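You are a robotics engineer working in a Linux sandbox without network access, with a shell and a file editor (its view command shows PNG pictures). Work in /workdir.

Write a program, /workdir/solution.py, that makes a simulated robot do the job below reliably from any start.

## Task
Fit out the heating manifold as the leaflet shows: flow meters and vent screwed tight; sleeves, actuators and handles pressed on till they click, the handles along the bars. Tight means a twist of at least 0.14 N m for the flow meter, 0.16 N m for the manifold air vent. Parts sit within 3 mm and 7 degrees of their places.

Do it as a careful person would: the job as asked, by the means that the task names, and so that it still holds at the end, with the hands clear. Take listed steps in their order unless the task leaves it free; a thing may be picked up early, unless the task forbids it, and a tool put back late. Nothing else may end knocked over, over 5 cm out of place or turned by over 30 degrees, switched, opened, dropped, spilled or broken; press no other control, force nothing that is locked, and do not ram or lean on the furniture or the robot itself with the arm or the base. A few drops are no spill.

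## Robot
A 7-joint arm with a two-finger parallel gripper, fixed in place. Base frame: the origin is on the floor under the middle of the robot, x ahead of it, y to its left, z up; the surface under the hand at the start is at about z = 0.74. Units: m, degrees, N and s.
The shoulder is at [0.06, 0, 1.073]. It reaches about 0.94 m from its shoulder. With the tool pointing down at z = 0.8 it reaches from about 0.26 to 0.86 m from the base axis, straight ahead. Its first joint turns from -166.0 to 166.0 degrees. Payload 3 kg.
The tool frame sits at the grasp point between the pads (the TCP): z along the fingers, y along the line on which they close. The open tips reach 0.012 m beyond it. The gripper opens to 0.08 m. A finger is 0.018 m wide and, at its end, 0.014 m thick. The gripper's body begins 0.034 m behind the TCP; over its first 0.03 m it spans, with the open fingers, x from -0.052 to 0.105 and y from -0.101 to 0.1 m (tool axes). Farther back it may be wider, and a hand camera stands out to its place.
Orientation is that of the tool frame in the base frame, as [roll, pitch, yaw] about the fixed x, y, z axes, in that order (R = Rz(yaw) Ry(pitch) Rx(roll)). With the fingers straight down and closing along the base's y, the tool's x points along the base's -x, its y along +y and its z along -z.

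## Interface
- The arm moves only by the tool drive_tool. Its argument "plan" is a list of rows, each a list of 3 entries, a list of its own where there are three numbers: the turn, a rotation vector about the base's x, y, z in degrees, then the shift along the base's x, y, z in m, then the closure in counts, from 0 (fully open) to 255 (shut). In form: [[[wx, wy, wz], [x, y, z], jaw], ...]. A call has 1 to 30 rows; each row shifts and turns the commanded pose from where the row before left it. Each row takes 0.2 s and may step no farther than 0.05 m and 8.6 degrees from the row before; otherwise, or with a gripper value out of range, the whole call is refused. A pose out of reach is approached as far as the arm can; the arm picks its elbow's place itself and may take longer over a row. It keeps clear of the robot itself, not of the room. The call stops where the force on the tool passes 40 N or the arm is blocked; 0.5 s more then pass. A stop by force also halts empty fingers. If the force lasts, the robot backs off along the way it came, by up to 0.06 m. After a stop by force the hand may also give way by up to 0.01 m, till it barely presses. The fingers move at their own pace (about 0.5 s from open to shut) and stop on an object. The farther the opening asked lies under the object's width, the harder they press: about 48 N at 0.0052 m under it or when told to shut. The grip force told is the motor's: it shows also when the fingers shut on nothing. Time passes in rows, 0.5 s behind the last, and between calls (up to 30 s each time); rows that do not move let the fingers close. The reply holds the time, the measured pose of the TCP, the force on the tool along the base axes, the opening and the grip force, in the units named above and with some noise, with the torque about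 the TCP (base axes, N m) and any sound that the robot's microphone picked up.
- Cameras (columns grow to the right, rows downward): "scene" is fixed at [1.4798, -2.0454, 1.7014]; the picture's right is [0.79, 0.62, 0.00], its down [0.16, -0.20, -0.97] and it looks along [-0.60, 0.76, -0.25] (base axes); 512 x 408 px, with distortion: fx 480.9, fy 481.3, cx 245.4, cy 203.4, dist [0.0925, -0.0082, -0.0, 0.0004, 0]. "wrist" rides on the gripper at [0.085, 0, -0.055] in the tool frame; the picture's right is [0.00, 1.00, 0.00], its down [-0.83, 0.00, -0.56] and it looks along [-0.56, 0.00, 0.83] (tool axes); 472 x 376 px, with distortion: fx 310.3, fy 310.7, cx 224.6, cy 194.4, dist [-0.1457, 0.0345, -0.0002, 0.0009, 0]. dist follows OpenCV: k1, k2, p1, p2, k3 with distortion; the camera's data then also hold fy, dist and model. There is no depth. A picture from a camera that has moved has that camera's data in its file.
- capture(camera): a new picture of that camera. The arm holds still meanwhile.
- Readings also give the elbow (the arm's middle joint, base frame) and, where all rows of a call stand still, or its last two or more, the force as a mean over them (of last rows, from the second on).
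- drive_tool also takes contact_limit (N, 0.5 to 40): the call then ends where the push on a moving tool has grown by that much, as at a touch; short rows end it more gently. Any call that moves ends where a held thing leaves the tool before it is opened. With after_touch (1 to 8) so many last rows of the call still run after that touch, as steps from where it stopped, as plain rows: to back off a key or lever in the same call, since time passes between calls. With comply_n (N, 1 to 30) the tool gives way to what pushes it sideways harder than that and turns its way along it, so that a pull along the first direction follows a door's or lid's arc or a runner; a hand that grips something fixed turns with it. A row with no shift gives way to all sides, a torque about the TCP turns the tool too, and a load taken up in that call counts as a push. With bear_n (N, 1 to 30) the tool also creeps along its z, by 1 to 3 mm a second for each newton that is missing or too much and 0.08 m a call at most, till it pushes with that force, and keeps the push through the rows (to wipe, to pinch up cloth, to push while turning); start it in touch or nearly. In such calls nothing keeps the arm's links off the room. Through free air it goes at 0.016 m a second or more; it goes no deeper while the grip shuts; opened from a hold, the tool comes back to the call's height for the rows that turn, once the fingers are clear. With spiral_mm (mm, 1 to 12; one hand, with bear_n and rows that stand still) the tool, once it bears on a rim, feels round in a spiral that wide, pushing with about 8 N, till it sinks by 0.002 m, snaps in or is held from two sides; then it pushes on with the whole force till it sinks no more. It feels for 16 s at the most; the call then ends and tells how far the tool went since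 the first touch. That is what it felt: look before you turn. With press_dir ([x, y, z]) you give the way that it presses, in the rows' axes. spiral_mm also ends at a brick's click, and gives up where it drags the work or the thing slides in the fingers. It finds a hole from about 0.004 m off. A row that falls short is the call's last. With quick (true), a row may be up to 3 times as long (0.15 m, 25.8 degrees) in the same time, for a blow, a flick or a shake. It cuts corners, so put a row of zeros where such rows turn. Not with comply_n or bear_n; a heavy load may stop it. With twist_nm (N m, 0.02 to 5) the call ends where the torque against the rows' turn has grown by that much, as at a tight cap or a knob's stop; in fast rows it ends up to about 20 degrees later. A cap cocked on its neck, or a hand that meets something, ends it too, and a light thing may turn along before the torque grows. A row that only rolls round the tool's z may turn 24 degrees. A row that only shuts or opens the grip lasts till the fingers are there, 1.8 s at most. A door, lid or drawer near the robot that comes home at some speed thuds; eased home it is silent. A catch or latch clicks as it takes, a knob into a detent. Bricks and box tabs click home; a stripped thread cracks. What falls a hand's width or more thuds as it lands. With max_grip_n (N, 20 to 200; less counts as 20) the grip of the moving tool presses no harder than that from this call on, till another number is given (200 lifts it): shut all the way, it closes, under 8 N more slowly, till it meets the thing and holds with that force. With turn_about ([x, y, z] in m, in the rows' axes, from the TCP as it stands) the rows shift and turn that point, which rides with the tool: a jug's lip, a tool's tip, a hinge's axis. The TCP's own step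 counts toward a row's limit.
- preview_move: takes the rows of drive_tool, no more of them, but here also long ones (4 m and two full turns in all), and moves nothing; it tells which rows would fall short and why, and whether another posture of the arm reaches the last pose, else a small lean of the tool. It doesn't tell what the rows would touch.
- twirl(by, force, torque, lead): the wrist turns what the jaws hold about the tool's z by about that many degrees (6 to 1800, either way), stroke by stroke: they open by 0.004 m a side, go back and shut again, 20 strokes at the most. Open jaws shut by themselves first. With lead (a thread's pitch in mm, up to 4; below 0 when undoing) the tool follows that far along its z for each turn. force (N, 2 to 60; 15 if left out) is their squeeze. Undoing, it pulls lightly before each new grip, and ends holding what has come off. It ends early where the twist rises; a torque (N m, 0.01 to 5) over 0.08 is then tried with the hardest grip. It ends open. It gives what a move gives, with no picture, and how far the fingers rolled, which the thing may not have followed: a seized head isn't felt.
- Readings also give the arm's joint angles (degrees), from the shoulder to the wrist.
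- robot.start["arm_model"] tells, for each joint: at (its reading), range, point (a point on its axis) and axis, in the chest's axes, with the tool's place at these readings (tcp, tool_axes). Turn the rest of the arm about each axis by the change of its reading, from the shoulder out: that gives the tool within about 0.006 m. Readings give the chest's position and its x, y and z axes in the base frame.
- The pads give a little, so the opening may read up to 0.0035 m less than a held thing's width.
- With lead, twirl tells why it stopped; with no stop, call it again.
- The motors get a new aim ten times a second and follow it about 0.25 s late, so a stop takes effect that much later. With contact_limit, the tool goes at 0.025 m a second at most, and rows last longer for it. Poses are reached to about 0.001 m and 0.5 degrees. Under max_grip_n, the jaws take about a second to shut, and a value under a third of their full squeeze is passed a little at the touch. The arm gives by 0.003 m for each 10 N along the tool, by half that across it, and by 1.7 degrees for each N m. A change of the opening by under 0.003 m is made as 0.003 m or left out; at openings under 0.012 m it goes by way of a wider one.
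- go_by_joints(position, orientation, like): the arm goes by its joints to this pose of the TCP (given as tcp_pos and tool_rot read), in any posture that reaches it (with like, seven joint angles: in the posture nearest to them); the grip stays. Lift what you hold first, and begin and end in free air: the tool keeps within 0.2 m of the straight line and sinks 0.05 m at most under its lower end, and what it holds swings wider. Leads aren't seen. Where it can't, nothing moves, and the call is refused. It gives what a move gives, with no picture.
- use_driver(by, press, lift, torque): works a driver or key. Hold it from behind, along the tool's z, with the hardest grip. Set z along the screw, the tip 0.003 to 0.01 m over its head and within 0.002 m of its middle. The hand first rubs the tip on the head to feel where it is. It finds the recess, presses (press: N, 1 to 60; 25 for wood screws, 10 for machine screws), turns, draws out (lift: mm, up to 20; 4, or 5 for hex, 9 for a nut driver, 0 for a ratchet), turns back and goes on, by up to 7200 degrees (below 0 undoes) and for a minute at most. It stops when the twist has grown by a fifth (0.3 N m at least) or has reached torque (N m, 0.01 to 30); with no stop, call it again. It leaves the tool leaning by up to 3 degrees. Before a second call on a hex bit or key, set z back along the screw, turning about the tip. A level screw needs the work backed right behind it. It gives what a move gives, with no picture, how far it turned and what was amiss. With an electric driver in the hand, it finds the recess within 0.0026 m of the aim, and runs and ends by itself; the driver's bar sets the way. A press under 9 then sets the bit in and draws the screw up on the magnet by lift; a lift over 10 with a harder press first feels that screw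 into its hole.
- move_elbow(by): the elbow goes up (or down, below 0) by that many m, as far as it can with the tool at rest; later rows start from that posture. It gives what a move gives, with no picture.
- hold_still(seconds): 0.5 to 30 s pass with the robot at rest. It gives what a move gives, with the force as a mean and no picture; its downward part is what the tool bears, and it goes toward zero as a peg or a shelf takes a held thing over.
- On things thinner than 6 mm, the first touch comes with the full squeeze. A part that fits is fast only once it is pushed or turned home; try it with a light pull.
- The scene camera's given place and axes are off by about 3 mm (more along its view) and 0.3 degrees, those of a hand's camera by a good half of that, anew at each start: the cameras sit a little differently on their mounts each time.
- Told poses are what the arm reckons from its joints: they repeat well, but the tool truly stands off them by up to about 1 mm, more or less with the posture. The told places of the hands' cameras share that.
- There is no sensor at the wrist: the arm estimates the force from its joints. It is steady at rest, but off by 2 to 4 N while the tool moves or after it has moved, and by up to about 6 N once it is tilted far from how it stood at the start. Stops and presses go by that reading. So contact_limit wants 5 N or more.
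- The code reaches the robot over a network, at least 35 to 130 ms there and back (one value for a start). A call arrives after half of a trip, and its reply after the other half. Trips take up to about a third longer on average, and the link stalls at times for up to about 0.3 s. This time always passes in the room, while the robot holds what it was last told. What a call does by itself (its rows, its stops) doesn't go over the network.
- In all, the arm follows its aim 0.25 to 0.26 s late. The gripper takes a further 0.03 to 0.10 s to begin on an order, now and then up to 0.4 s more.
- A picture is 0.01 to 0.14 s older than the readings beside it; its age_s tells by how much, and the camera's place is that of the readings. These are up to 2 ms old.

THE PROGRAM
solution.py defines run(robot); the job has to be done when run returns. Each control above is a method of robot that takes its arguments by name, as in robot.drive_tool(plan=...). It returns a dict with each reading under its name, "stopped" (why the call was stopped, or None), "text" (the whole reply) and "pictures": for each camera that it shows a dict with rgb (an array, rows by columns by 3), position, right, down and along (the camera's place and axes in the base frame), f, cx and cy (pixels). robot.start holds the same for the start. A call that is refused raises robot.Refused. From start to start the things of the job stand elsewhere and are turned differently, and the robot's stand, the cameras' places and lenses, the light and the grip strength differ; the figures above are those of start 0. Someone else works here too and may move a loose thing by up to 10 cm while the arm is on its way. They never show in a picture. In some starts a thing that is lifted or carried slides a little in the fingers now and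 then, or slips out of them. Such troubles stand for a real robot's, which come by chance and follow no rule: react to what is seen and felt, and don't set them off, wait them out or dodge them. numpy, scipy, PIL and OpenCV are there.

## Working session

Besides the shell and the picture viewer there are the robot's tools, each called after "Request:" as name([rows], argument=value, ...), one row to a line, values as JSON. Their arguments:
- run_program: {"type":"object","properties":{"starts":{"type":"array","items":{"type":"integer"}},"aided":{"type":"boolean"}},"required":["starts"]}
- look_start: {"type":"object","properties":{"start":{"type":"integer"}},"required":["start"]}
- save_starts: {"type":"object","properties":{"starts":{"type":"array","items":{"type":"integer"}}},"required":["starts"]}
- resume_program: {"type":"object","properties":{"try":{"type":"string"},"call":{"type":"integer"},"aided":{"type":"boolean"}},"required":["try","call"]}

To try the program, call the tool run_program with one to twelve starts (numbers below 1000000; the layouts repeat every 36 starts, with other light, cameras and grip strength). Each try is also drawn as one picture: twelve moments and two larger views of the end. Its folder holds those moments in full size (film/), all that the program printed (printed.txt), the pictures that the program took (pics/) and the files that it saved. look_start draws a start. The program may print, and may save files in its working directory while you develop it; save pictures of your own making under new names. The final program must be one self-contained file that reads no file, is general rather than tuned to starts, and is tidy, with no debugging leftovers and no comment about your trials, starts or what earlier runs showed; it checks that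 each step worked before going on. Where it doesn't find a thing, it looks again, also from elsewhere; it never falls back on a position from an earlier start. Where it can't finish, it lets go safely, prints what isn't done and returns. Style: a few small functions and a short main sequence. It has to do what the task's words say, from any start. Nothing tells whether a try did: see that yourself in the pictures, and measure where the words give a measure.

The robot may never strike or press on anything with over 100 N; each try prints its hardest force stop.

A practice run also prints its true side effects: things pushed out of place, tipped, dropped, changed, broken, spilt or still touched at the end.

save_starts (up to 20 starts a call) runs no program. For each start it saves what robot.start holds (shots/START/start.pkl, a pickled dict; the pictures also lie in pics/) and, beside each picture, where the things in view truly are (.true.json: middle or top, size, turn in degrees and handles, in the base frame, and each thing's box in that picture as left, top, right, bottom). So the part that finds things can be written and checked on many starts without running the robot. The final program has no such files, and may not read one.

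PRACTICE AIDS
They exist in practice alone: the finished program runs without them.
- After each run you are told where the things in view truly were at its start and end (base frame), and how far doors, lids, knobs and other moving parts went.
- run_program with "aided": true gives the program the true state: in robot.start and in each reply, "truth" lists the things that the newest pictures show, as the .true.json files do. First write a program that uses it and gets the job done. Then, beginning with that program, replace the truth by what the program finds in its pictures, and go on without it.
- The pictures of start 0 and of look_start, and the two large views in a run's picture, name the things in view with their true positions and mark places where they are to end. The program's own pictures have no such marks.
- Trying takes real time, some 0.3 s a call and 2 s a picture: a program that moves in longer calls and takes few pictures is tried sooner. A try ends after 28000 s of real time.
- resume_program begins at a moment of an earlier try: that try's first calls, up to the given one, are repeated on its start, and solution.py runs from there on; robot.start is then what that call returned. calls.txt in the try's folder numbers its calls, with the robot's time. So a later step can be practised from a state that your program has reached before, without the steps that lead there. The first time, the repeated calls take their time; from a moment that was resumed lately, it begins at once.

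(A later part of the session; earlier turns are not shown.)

```bash
cd /workdir; cat > dev/ends.py <<'EOF'
import cv2,sys,glob,numpy as np
ims=[]
for d in sorted(glob.glob('/workdir/runs/'+sys.argv[1]+'_*')):
    f=sorted(glob.glob(d+'/pics/*_wrist.png')); a=cv2.imread(d+'/film.png')[600:,700:1220]
    a=cv2.resize(a,None,fx=0.8,fy=0.8,interpolation=cv2.INTER_AREA); cv2.putText(a,d.split('_')[-1],(8,20),0,0.7,(255,255,255),2); ims.append(a)
while len(ims)%2: ims.append(ims[0]*0)
cv2.imwrite('/tmp/a.png',np.vstack([np.hstack(ims[i:i+2]) for i in range(0,len(ims),2)]))
EOF
python3 dev/ends.py 034; ls runs/034_start32 runs/034_start32/film; grep -c twirl runs/034*/calls.txt; tail -3 runs/034_start32/calls.txt
```

```text
runs/034_start32:
calls.txt
film
film.png
pics
printed.txt
solution.py

runs/034_start32/film:
00_0s.png
01_29s.png
02_76s.png
03_198s.png
04_255s.png
05_338s.png
06_438s.png
07_575s.png
08_754s.png
09_1110s.png
10_1394s.png
11_1750s.png
runs/034_start32/calls.txt:8
runs/034_start33/calls.txt:8
runs/034_start34/calls.txt:8
runs/034_start35/calls.txt:8
524 1747.5 s drive_tool
525 1748.3 s drive_tool
526 1749.8 s drive_tool
```

View /tmp/a.png

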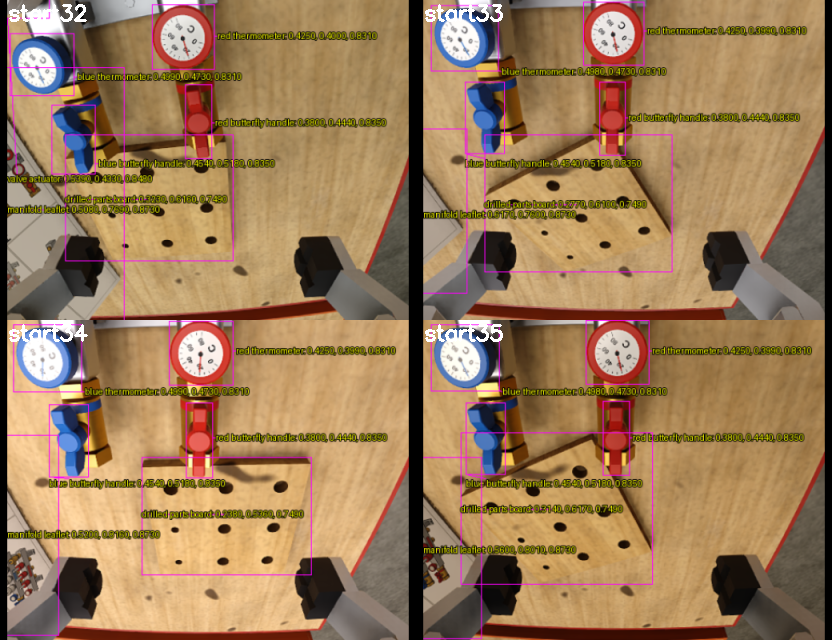

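Request:
run_program(starts=[108,115,122,129])

```text
start 108: the program ran to its end; ended at 1731 s after 591 calls; force stops 1, the hardest at 40 N; side effects: none; picture: runs/035_start108/film.png
truly, at the start (base frame, m): valve actuator middle [0.794, 0.345, 0.767], turned -76.0 degrees; locking sleeve middle [0.635, 0.18, 0.755], turned -66.0 degrees; valve actuator middle [0.79, 0.219, 0.767], turned -72.0 degrees; locking sleeve middle [0.71, 0.245, 0.755], turned -79.0 degrees; valve actuator middle [0.88, 0.298, 0.767], turned -61.0 degrees; locking sleeve middle [0.64, 0.086, 0.755], turned -36.0 degrees; manifold air vent middle [0.329, 0.582, 0.778], turned -14.0 degrees; red butterfly handle middle [0.51, 0.155, 0.751], turned -64.0 degrees; blue butterfly handle middle [0.636, -0.009, 0.751], turned -67.0 degrees
truly, at the end (base frame, m): red thermometer middle [0.425, 0.4, 0.831], turned 0.0 degrees; blue thermometer middle [0.498, 0.473, 0.831], turned 1.0 degrees; valve actuator middle [0.539, 0.433, 0.848], turned -152.0 degrees; locking sleeve middle [0.504, 0.32, 0.835], turned 77.0 degrees; valve actuator middle [0.617, 0.355, 0.848], turned -7.0 degrees; flow meter middle [0.465, 0.359, 0.851], turned 15.0 degrees; locking sleeve middle [0.465, 0.359, 0.835], turned -73.0 degrees; valve actuator middle [0.578, 0.394, 0.848], turned 131.0 degrees; locking sleeve middle [0.543, 0.281, 0.835], turned 46.0 degrees; manifold air vent middle [0.584, 0.24, 0.853], turned 7.0 degrees; red butterfly handle middle [0.38, 0.444, 0.835], turned 135.0 degrees; blue butterfly handle middle [0.454, 0.518, 0.835], turned -45.0 degrees; drilled parts board middle [0.246, 0.533, 0.749], turned -14.0 degrees; manifold leaflet middle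 [0.525, 0.768, 0.873], turned -28.0 degrees
Looking again, as stopped in row 6: the held thing left the tool; the commanded pose is now the measured one.
Looking again, as stopped in row 18: the held thing left the tool; the commanded pose is now the measured one.
Looking again, as stopped in row 8: the held thing left the tool; the commanded pose is now the measured one.
The valve insert has shifted between the pads.
The valve insert has shifted between the pads.
The blue handle has shifted between the pads.
The blue handle has shifted between the pads.
The manifold is fitted out.

start 115: the program ran to its end; ended at 1859 s after 637 calls; force stops 0; side effects: none; picture: runs/035_start115/film.png
truly, at the start (base frame, m): valve actuator middle [0.771, 0.285, 0.767], turned -34.0 degrees; locking sleeve middle [0.706, 0.238, 0.755], turned -65.0 degrees; valve actuator middle [0.865, 0.301, 0.767], turned -47.0 degrees; locking sleeve middle [0.691, 0.094, 0.755], turned -66.0 degrees; valve actuator middle [0.902, 0.242, 0.767], turned -47.0 degrees; locking sleeve middle [0.782, 0.086, 0.755], turned -18.0 degrees; red butterfly handle middle [0.589, 0.178, 0.751], turned -10.0 degrees; blue butterfly handle middle [0.809, 0.181, 0.751], turned -92.0 degrees
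truly, at the end (base frame, m): red thermometer middle [0.425, 0.399, 0.831], turned -31.0 degrees; blue thermometer middle [0.499, 0.473, 0.831], turned -16.0 degrees; valve actuator middle [0.578, 0.394, 0.848], turned 148.0 degrees; valve actuator middle [0.617, 0.355, 0.848], turned -168.0 degrees; red butterfly handle middle [0.38, 0.444, 0.835], turned 135.0 degrees; blue butterfly handle middle [0.454, 0.518, 0.835], turned -45.0 degrees; drilled parts board middle [0.264, 0.621, 0.749], turned -37.0 degrees; manifold leaflet middle [0.454, 0.823, 0.873], turned -41.0 degrees
Looking again, as stopped in row 15: the held thing left the tool; the commanded pose is now the measured one.
Looking again, as stopped in row 24: the held thing left the tool; the commanded pose is now the measured one.
Looking again, as the valve insert does not show clearly.
Looking again, as the valve insert does not show clearly.
The valve insert has shifted between the pads.
The manifold is fitted out.

start 122: the program ran to its end; ended at 1366 s after 438 calls; force stops 2, the hardest at 40 N; side effects: none; picture: runs/035_start122/film.png
truly, at the start (base frame, m): valve insert middle [0.237, 0.664, 0.761], turned -76.0 degrees; valve insert middle [0.253, 0.598, 0.761], turned -59.0 degrees; valve insert middle [0.269, 0.532, 0.761], turned -42.0 degrees; red thermometer middle [0.369, 0.696, 0.757], turned -76.0 degrees; blue thermometer middle [0.385, 0.63, 0.757], turned -76.0 degrees; valve actuator middle [0.776, 0.372, 0.767], turned -10.0 degrees; flow meter middle [0.303, 0.68, 0.777], turned -76.0 degrees; locking sleeve middle [0.569, 0.189, 0.755], turned -34.0 degrees; valve actuator middle [0.858, 0.249, 0.767], turned -46.0 degrees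; flow meter middle [0.319, 0.614, 0.777], turned -76.0 degrees; locking sleeve middle [0.685, 0.259, 0.755], turned -11.0 degrees; valve actuator middle [0.876, 0.173, 0.767], turned -71.0 degrees; flow meter middle [0.335, 0.548, 0.777], turned -76.0 degrees; locking sleeve middle [0.734, 0.076, 0.755], turned -65.0 degrees; manifold air vent middle [0.401, 0.564, 0.778], turned -76.0 degrees; red butterfly handle middle [0.473, 0.152, 0.751], turned -71.0 degrees
truly, at the end (base frame, m): red thermometer middle [0.425, 0.4, 0.831], turned -58.0 degrees; blue thermometer middle [0.499, 0.473, 0.831], turned -30.0 degrees; valve actuator middle [0.578, 0.394, 0.848], turned -84.0 degrees; locking sleeve middle [0.543, 0.282, 0.835], turned -124.0 degrees; valve actuator middle [0.617, 0.355, 0.848], turned 166.0 degrees; flow meter middle [0.543, 0.282, 0.851], turned -56.0 degrees; locking sleeve middle [0.465, 0.359, 0.835], turned 160.0 degrees; valve actuator middle [0.539, 0.433, 0.848], turned -129.0 degrees; locking sleeve middle [0.504, 0.32, 0.835], turned 17.0 degrees; manifold air vent middle [0.584, 0.241, 0.853], turned -47.0 degrees; red butterfly handle middle [0.38, 0.444, 0.835], turned -45.0 degrees; blue butterfly handle middle [0.454, 0.518, 0.835], turned -45.0 degrees; drilled parts board middle [0.319, 0.614, 0.749], turned -76.0 degrees; manifold leaflet middle [0.508, 0.845, 0.873], turned -39.0 degrees
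The manifold is fitted out.

start 129: the program ran to its end; ended at 1326 s after 439 calls; force stops 0; side effects: none; picture: runs/035_start129/film.png
truly, at the start (base frame, m): red thermometer middle [0.231, 0.562, 0.757], turned -20.0 degrees; blue thermometer middle [0.295, 0.539, 0.757], turned -20.0 degrees; valve actuator middle [0.768, 0.42, 0.767], turned -15.0 degrees; flow meter middle [0.207, 0.498, 0.777], turned -20.0 degrees; locking sleeve middle [0.68, 0.275, 0.755], turned -67.0 degrees; valve actuator middle [0.819, 0.355, 0.767], turned -76.0 degrees; flow meter middle [0.271, 0.475, 0.777], turned -20.0 degrees; locking sleeve middle [0.743, 0.333, 0.755], turned -7.0 degrees; valve actuator middle [0.818, 0.236, 0.767], turned -36.0 degrees; flow meter middle [0.335, 0.452, 0.777], turned -20.0 degrees; locking sleeve middle [0.724, 0.14, 0.755], turned -8.0 degrees; manifold air vent middle [0.358, 0.515, 0.778], turned -20.0 degrees; red butterfly handle middle [0.601, 0.117, 0.751], turned -14.0 degrees; blue butterfly handle middle [0.827, 0.149, 0.751], turned -48.0 degrees
truly, at the end (base frame, m): red thermometer middle [0.425, 0.399, 0.831], turned 4.0 degrees; blue thermometer middle [0.499, 0.473, 0.831], turned 2.0 degrees; valve actuator middle [0.539, 0.433, 0.848], turned -88.0 degrees; locking sleeve middle [0.465, 0.359, 0.835], turned 108.0 degrees; valve actuator middle [0.617, 0.355, 0.848], turned 118.0 degrees; locking sleeve middle [0.504, 0.32, 0.835], turned 74.0 degrees; valve actuator middle [0.578, 0.394, 0.848], turned 39.0 degrees; locking sleeve middle [0.543, 0.281, 0.835], turned 72.0 degrees; manifold air vent middle [0.584, 0.24, 0.853], turned 3.0 degrees; red butterfly handle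 middle [0.38, 0.444, 0.835], turned 135.0 degrees; blue butterfly handle middle [0.454, 0.518, 0.835], turned -45.0 degrees; drilled parts board middle [0.271, 0.475, 0.749], turned -20.0 degrees; manifold leaflet middle [0.587, 0.706, 0.873], turned -31.0 degrees
Looking again, as the actuator is not where it was seen.
The manifold is fitted out.
```

```bash
cd /workdir; python3 - <<'EOF'
import cv2,glob,numpy as np
d='runs/035_start115'
fs=sorted(glob.glob(d+'/pics/*_wrist.png'),key=lambda f:int(f.split('/')[-1].split('_')[0]))
print([f.split('/')[-1][:3] for f in fs[-16:]])
ims=[cv2.resize(cv2.imread(f),None,fx=0.7,fy=0.7,interpolation=cv2.INTER_AREA) for f in fs[-16:]]
cv2.imwrite('/tmp/a.png',np.vstack([np.hstack(ims[i:i+4]) for i in range(0,16,4)]))
EOF
python3 dev/ends.py 035 >/dev/null 2>&1 && cp /tmp/a.png /tmp/b.png; python3 - <<'EOF'
import cv2,glob,numpy as np
d='/workdir/runs/035_start115'
fs=sorted(glob.glob(d+'/pics/*_wrist.png'),key=lambda f:int(f.split('/')[-1].split('_')[0]))
ims=[cv2.resize(cv2.imread(f),None,fx=0.7,fy=0.7,interpolation=cv2.INTER_AREA) for f in fs[-16:]]
cv2.imwrite('/tmp/a.png',np.vstack([np.hstack(ims[i:i+4]) for i in range(0,16,4)]))
EOF
```

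```text
['542', '560', '567', '586', '592', '609', '615', '622', '626', '633', '639', '642', '652', '658', '670', '676']
```

View /tmp/a.png

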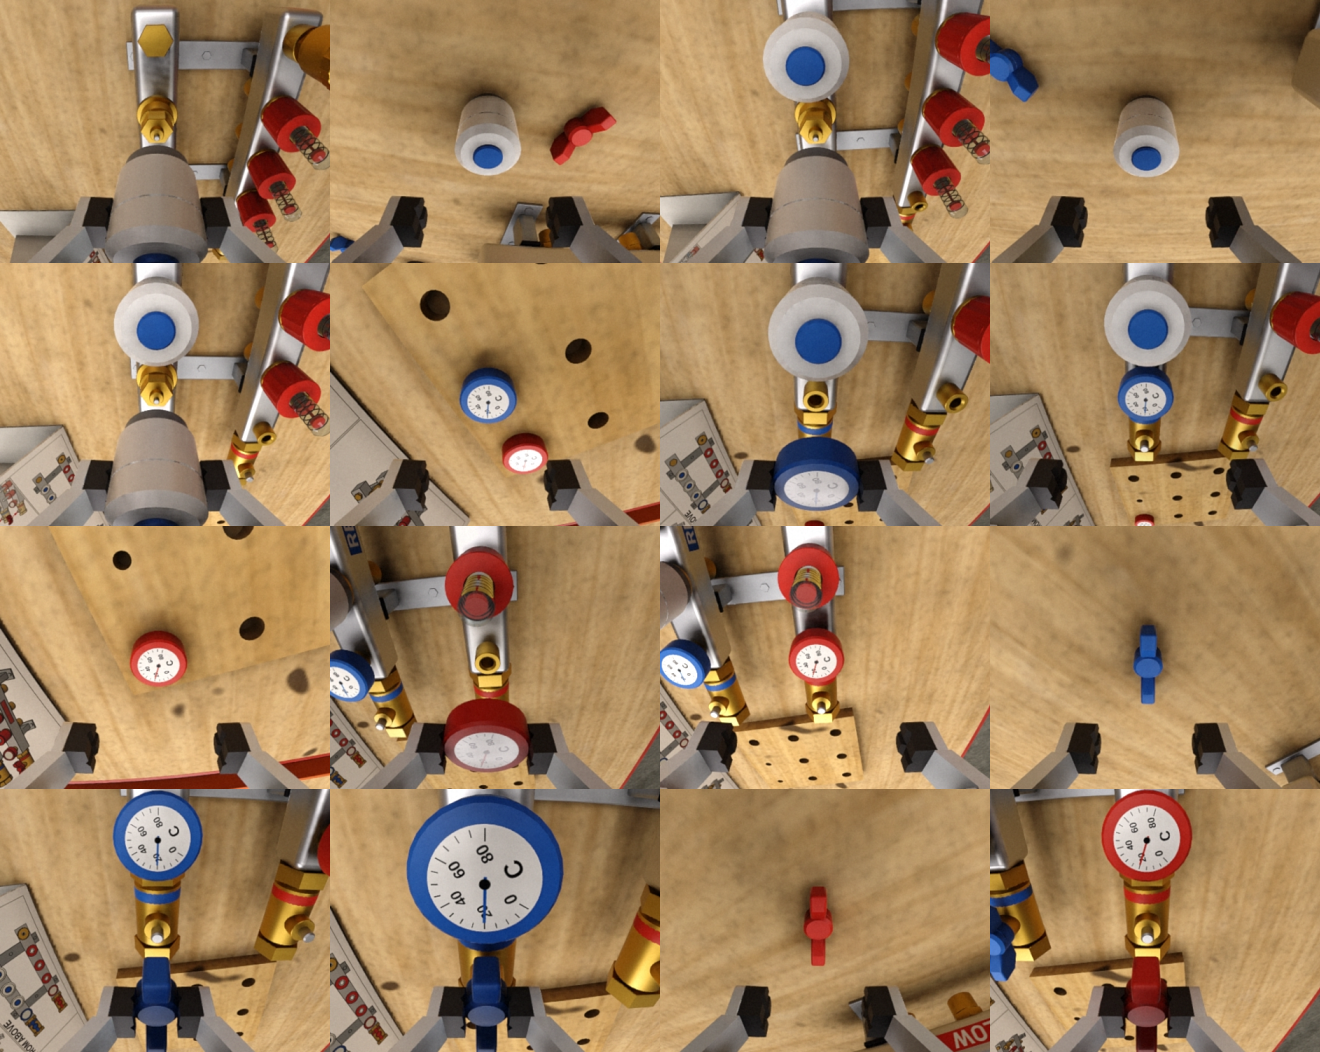

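View /tmp/b.png

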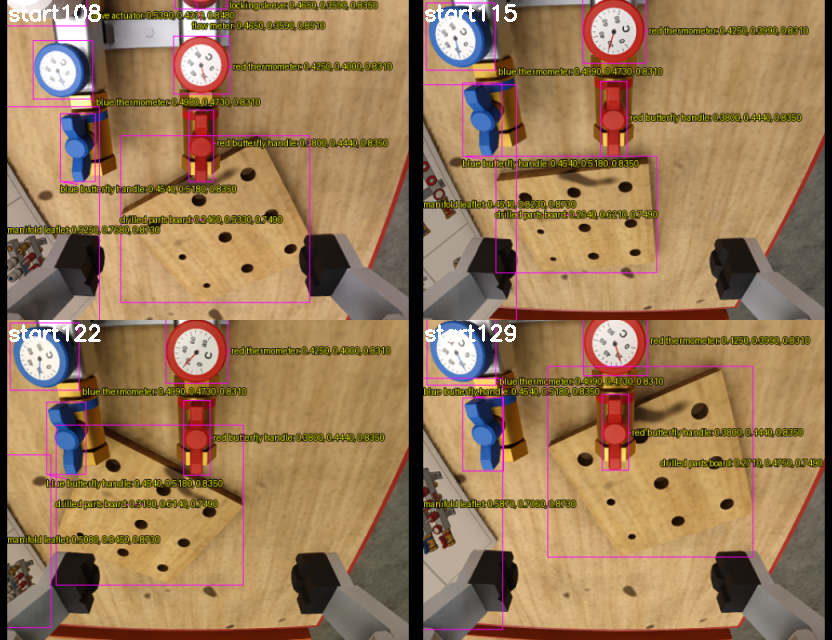

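```bash
cd /workdir; for f in runs/0[123]*/log.txt; do s=${f#*start}; s=${s%/*}; m=$(grep -m1 "^# measured" $f | awk '{printf "%.0f %.0f %s", substr($3,2), $4, $6}'); [ -n "$m" ] && echo "$((s%36)) $m"; done | grep -v " 54[01] 35[67] " | sort -n | awk '!s[$1]++'; cmp solution.py final_v2.py && echo same
```

```text
0 540 358 y-44.8
1 635 -130 y-90.0
3 540 358 y-44.8
7 540 358 y-44.9
9 635 -130 y-89.8
12 542 357 y-45.1
13 635 -130 y-89.7
15 635 -130 y-90.2
16 470 426 y-45.0
19 541 358 y-45.2
26 400 570 y-45.1
28 585 20 y-90.0
same
```

Request:
run_program(starts=[145,160,170,172])

```text
start 145: the program ran to its end; ended at 1286 s after 461 calls; force stops 0; side effects: none; picture: runs/036_start145/film.png
truly, at the start (base frame, m): valve insert middle [0.488, 0.212, 0.761], turned -74.0 degrees; valve insert middle [0.506, 0.146, 0.761], turned -57.0 degrees; valve insert middle [0.525, 0.081, 0.761], turned -40.0 degrees; red thermometer middle [0.619, 0.249, 0.757], turned -74.0 degrees; blue thermometer middle [0.637, 0.184, 0.757], turned -74.0 degrees; valve actuator middle [0.818, -0.226, 0.767], turned -118.0 degrees; flow meter middle [0.553, 0.23, 0.777], turned -74.0 degrees; locking sleeve middle [0.54, -0.27, 0.755], turned -60.0 degrees; valve actuator middle [0.775, -0.441, 0.767], turned -68.0 degrees; flow meter middle [0.572, 0.165, 0.777], turned -74.0 degrees; locking sleeve middle [0.687, -0.345, 0.755], turned -115.0 degrees; valve actuator middle [0.845, -0.417, 0.767], turned -119.0 degrees; flow meter middle [0.591, 0.1, 0.777], turned -74.0 degrees; locking sleeve middle [0.609, -0.369, 0.755], turned -76.0 degrees; manifold air vent middle [0.656, 0.118, 0.778], turned -74.0 degrees; red butterfly handle middle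 [0.435, -0.302, 0.751], turned -94.0 degrees
truly, at the end (base frame, m): red thermometer middle [0.583, -0.018, 0.831], turned -59.0 degrees; blue thermometer middle [0.687, -0.018, 0.831], turned -44.0 degrees; valve actuator middle [0.687, -0.075, 0.848], turned -62.0 degrees; locking sleeve middle [0.583, -0.13, 0.835], turned -157.0 degrees; valve actuator middle [0.687, -0.13, 0.848], turned 114.0 degrees; locking sleeve middle [0.583, -0.185, 0.835], turned -50.0 degrees; valve actuator middle [0.687, -0.185, 0.848], turned 108.0 degrees; locking sleeve middle [0.583, -0.075, 0.835], turned -23.0 degrees; manifold air vent middle [0.583, -0.243, 0.853], turned -62.0 degrees; red butterfly handle middle [0.583, 0.045, 0.835], turned -90.0 degrees; blue butterfly handle middle [0.687, 0.045, 0.835], turned 90.0 degrees; drilled parts board middle [0.572, 0.165, 0.749], turned -74.0 degrees; manifold leaflet middle [0.936, 0.255, 0.873], turned -83.0 degrees
The manifold is fitted out.

start 160: the program ran to its end; ended at 1214 s after 435 calls; force stops 0; side effects: none; picture: runs/036_start160/film.png
truly, at the start (base frame, m): valve insert middle [0.188, 0.6, 0.761], turned -17.0 degrees; valve insert middle [0.253, 0.58, 0.761], turned 0.0 degrees; valve insert middle [0.318, 0.56, 0.761], turned 17.0 degrees; red thermometer middle [0.227, 0.73, 0.757], turned -17.0 degrees; blue thermometer middle [0.292, 0.71, 0.757], turned -17.0 degrees; valve actuator middle [0.736, 0.438, 0.767], turned -48.0 degrees; flow meter middle [0.207, 0.665, 0.777], turned -17.0 degrees; locking sleeve middle [0.594, 0.242, 0.755], turned -79.0 degrees; valve actuator middle [0.786, 0.359, 0.767], turned -20.0 degrees; flow meter middle [0.272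, 0.645, 0.777], turned -17.0 degrees; locking sleeve middle [0.639, 0.322, 0.755], turned -28.0 degrees; valve actuator middle [0.814, 0.238, 0.767], turned -25.0 degrees; flow meter middle [0.337, 0.625, 0.777], turned -17.0 degrees; locking sleeve middle [0.637, 0.195, 0.755], turned -16.0 degrees; manifold air vent middle [0.357, 0.69, 0.778], turned -17.0 degrees; red butterfly handle middle [0.436, 0.243, 0.751], turned -50.0 degrees
truly, at the end (base frame, m): red thermometer middle [0.355, 0.47, 0.831], turned -15.0 degrees; blue thermometer middle [0.428, 0.543, 0.831], turned 0.0 degrees; valve actuator middle [0.507, 0.465, 0.848], turned -135.0 degrees; locking sleeve middle [0.433, 0.391, 0.835], turned -37.0 degrees; valve actuator middle [0.468, 0.503, 0.848], turned -98.0 degrees; locking sleeve middle [0.395, 0.43, 0.835], turned 126.0 degrees; valve actuator middle [0.546, 0.426, 0.848], turned 51.0 degrees; locking sleeve middle [0.472, 0.352, 0.835], turned 37.0 degrees; manifold air vent middle [0.513, 0.311, 0.853], turned 13.0 degrees; red butterfly handle middle [0.31, 0.515, 0.835], turned 135.0 degrees; blue butterfly handle middle [0.383, 0.588, 0.835], turned -45.0 degrees; drilled parts board middle [0.273, 0.645, 0.749], turned -17.0 degrees
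Looking again, as the red handle is not where it was seen.
The manifold is fitted out.

start 170: the program ran to its end; ended at 1650 s after 548 calls; force stops 0; side effects: none; picture: runs/036_start170/film.png
truly, at the start (base frame, m): valve insert middle [0.036, 0.673, 0.761], turned -27.0 degrees; valve insert middle [0.097, 0.642, 0.761], turned -10.0 degrees; valve insert middle [0.158, 0.612, 0.761], turned 7.0 degrees; red thermometer middle [0.097, 0.795, 0.757], turned -27.0 degrees; blue thermometer middle [0.158, 0.764, 0.757], turned -27.0 degrees; valve actuator middle [0.628, 0.588, 0.767], turned -34.0 degrees; flow meter middle [0.066, 0.734, 0.777], turned -27.0 degrees; locking sleeve middle [0.64, 0.477, 0.755], turned -27.0 degrees; valve actuator middle [0.586, 0.532, 0.767], turned -15.0 degrees; flow meter middle [0.127, 0.703, 0.777], turned -27.0 degrees; locking sleeve middle [0.624, 0.363, 0.755], turned -45.0 degrees; valve actuator middle [0.748, 0.445, 0.767], turned -47.0 degrees; flow meter middle [0.188, 0.673, 0.777], turned -27.0 degrees; locking sleeve middle [0.504, 0.345, 0.755], turned -32.0 degrees; manifold air vent middle [0.218, 0.734, 0.778], turned -27.0 degrees; red butterfly handle middle [0.366, 0.393, 0.751], turned 1.0 degrees
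truly, at the end (base frame, m): red thermometer middle [0.284, 0.612, 0.831], turned -37.0 degrees; blue thermometer middle [0.358, 0.685, 0.831], turned -44.0 degrees; valve actuator middle [0.436, 0.606, 0.848], turned -125.0 degrees; locking sleeve middle [0.363, 0.532, 0.835], turned 17.0 degrees; valve actuator middle [0.475, 0.567, 0.848], turned 74.0 degrees; locking sleeve middle [0.324, 0.571, 0.835], turned 17.0 degrees; valve actuator middle [0.397, 0.645, 0.848], turned -120.0 degrees; locking sleeve middle [0.402, 0.494, 0.835], turned 15.0 degrees; manifold air vent middle [0.443, 0.453, 0.853], turned -10.0 degrees; red butterfly handle middle [0.239, 0.656, 0.835], turned 135.0 degrees; blue butterfly handle middle [0.313, 0.73, 0.835], turned -44.0 degrees; drilled parts board middle [0.127, 0.704, 0.749], turned -26.0 degrees; manifold leaflet middle [0.361, 1.0, 0.873], turned -36.0 degrees
Looking again, as stopped in row 15: the held thing left the tool; the commanded pose is now the measured one.
Looking again, as stopped in row 29: the held thing left the tool; the commanded pose is now the measured one.
The red handle has shifted between the pads.
Looking again, as stopped in row 6: the held thing left the tool; the commanded pose is now the measured one.
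The blue handle has shifted between the pads.
The manifold is fitted out.

start 172: the program ran to its end; ended at 1183 s after 449 calls; force stops 0; side effects: none; picture: runs/036_start172/film.png
truly, at the start (base frame, m): valve insert middle [0.55, 0.395, 0.761], turned -79.0 degrees; valve insert middle [0.563, 0.328, 0.761], turned -62.0 degrees; valve insert middle [0.575, 0.261, 0.761], turned -45.0 degrees; red thermometer middle [0.684, 0.42, 0.757], turned -79.0 degrees; blue thermometer middle [0.696, 0.353, 0.757], turned -79.0 degrees; valve actuator middle [0.703, -0.174, 0.767], turned -108.0 degrees; flow meter middle [0.617, 0.408, 0.777], turned -79.0 degrees; flow meter middle [0.629, 0.341, 0.777], turned -79.0 degrees; flow meter middle [0.642, 0.274, 0.777], turned -79.0 degrees; manifold air vent middle [0.709, 0.286, 0.778], turned -79.0 degrees; drilled parts board middle [0.629, 0.341, 0.749], turned -79.0 degrees
truly, at the end (base frame, m): red thermometer middle [0.533, 0.132, 0.831], turned -75.0 degrees; blue thermometer middle [0.637, 0.132, 0.831], turned -62.0 degrees; red butterfly handle middle [0.533, 0.195, 0.835], turned -90.0 degrees; blue butterfly handle middle [0.637, 0.195, 0.835], turned -90.0 degrees; drilled parts board middle [0.629, 0.341, 0.749], turned -79.0 degrees; manifold leaflet middle [0.906, 0.305, 0.873], turned -83.0 degrees
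Looking again, as stopped in row 14: the held thing left the tool; the commanded pose is now the measured one.
The blue handle has shifted between the pads.
The manifold is fitted out.
```

```bash
cd /workdir; python3 dev/ends.py 036; cp /tmp/a.png /tmp/b.png; python3 - <<'EOF'
import cv2,glob,numpy as np
d='/workdir/runs/036_start172'
fs=sorted(glob.glob(d+'/pics/*_wrist.png'),key=lambda f:int(f.split('/')[-1].split('_')[0]))
ims=[cv2.resize(cv2.imread(f),None,fx=0.6,fy=0.6,interpolation=cv2.INTER_AREA) for f in fs[-25:]]
cv2.imwrite('/tmp/a.png',np.vstack([np.hstack(ims[i:i+5]) for i in range(0,25,5)]))
EOF
grep -c twirl runs/03[456]*/calls.txt | tr '\n' ' '; echo; for d in runs/03[456]*; do cmp -s $d/solution.py solution.py || echo differs $d; done; grep -c "held thing left" runs/03[456]*/printed.txt | tr '\n' ' '; echo; grep -nE "open\(|truth|pickle|json|#DEV|note\(|start [0-9]" solution.py; awk 'length>120' solution.py | wc -l; python3 - <<'EOF'
import ast,re
s=open('/workdir/solution.py').read(); t=ast.parse(s)
names=[n.name for n in ast.walk(t) if isinstance(n,(ast.FunctionDef,ast.ClassDef))]+[a.asname or a.name for n in ast.walk(t) if isinstance(n,(ast.Import,ast.ImportFrom)) for a in n.names]+[x.id for n in t.body if isinstance(n,ast.Assign) for g in n.targets for x in ast.walk(g) if isinstance(x,ast.Name)]
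print('unused:',[n for n in names if len(re.findall(r'\b'+n+r'\b',s))<2])
EOF
```

```text
runs/034_start32/calls.txt:8 runs/034_start33/calls.txt:8 runs/034_start34/calls.txt:8 runs/034_start35/calls.txt:8 runs/035_start108/calls.txt:9 runs/035_start115/calls.txt:8 runs/035_start122/calls.txt:10 runs/035_start129/calls.txt:8 runs/036_start145/calls.txt:8 runs/036_start160/calls.txt:8 runs/036_start170/calls.txt:8 runs/036_start172/calls.txt:8 
runs/034_start32/printed.txt:3 runs/034_start33/printed.txt:1 runs/034_start34/printed.txt:0 runs/034_start35/printed.txt:0 runs/035_start108/printed.txt:3 runs/035_start115/printed.txt:2 runs/035_start122/printed.txt:0 runs/035_start129/printed.txt:0 runs/036_start145/printed.txt:0 runs/036_start160/printed.txt:0 runs/036_start170/printed.txt:3 runs/036_start172/printed.txt:1 
0
unused: ['run', '__post_init__']
```

View /tmp/a.png

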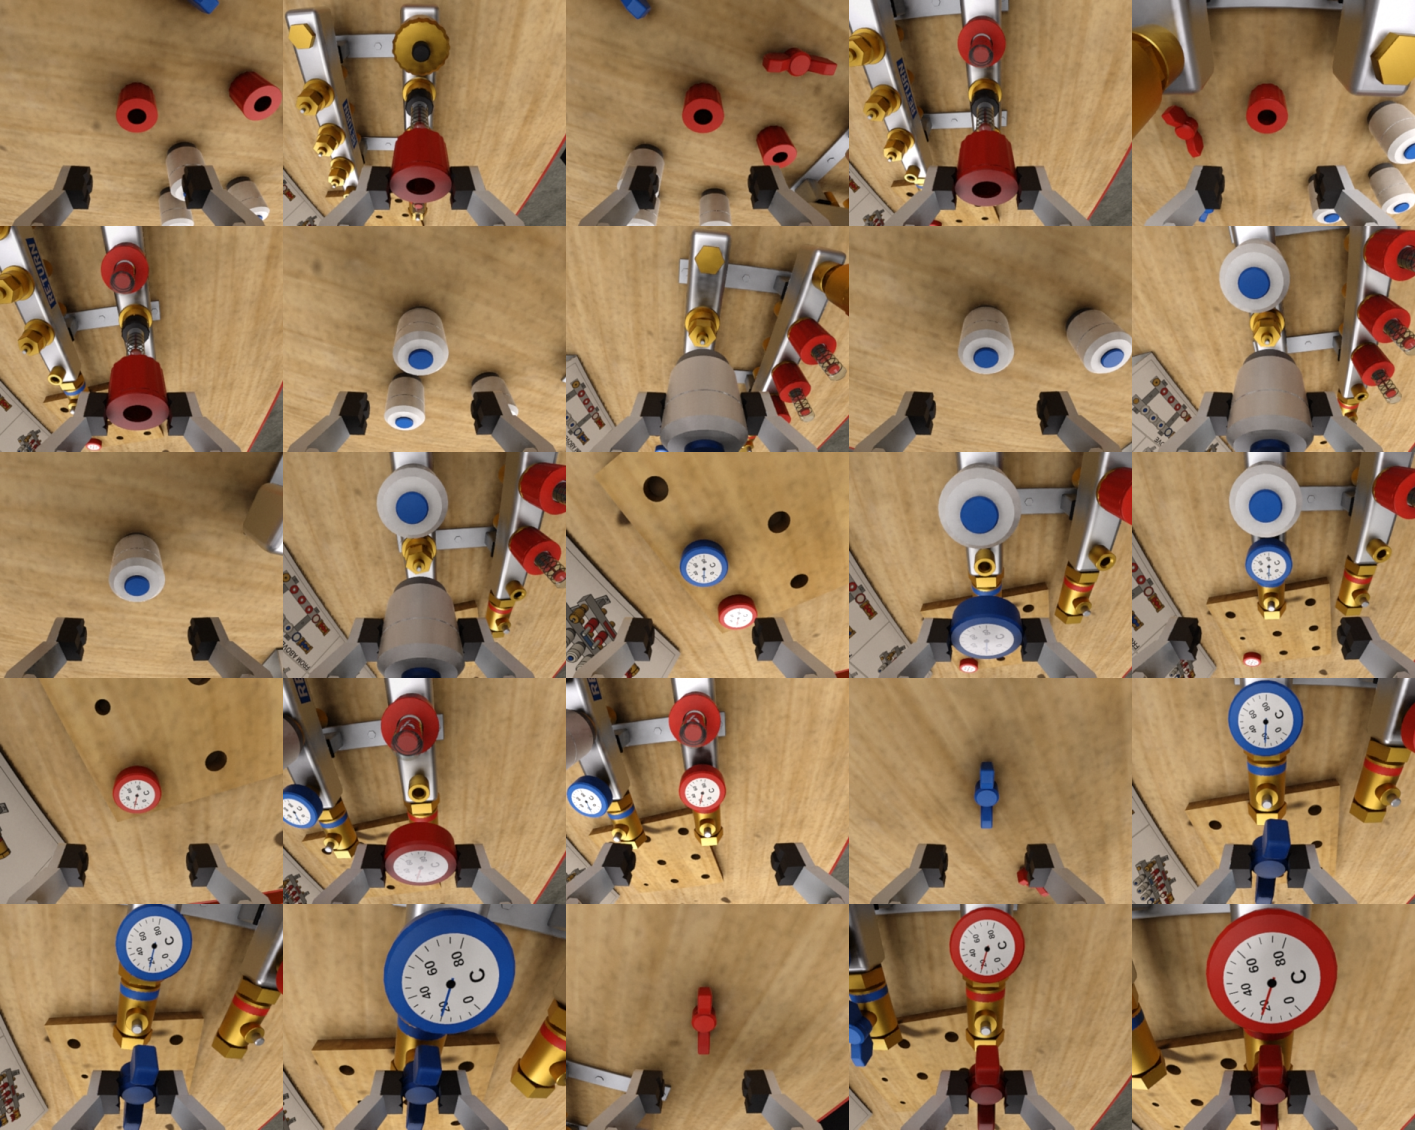

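View /tmp/b.png

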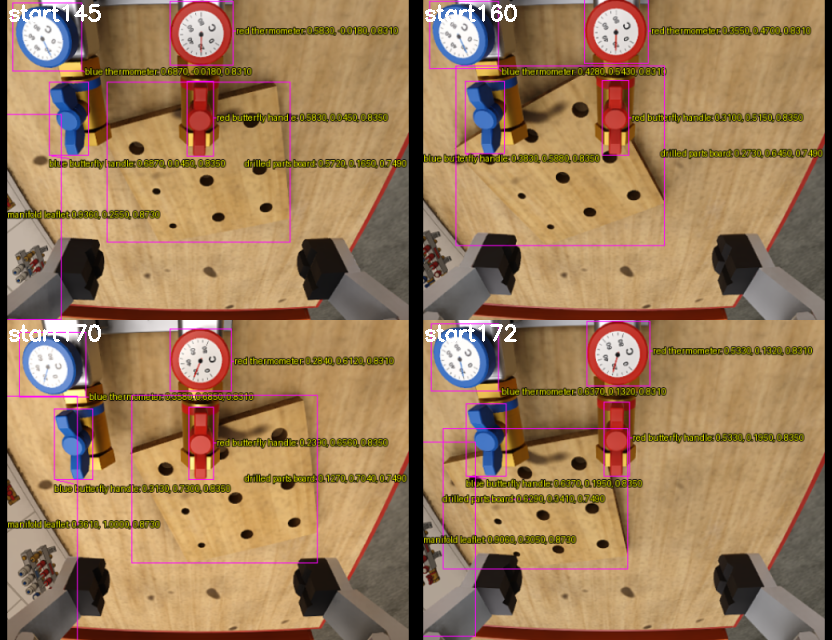

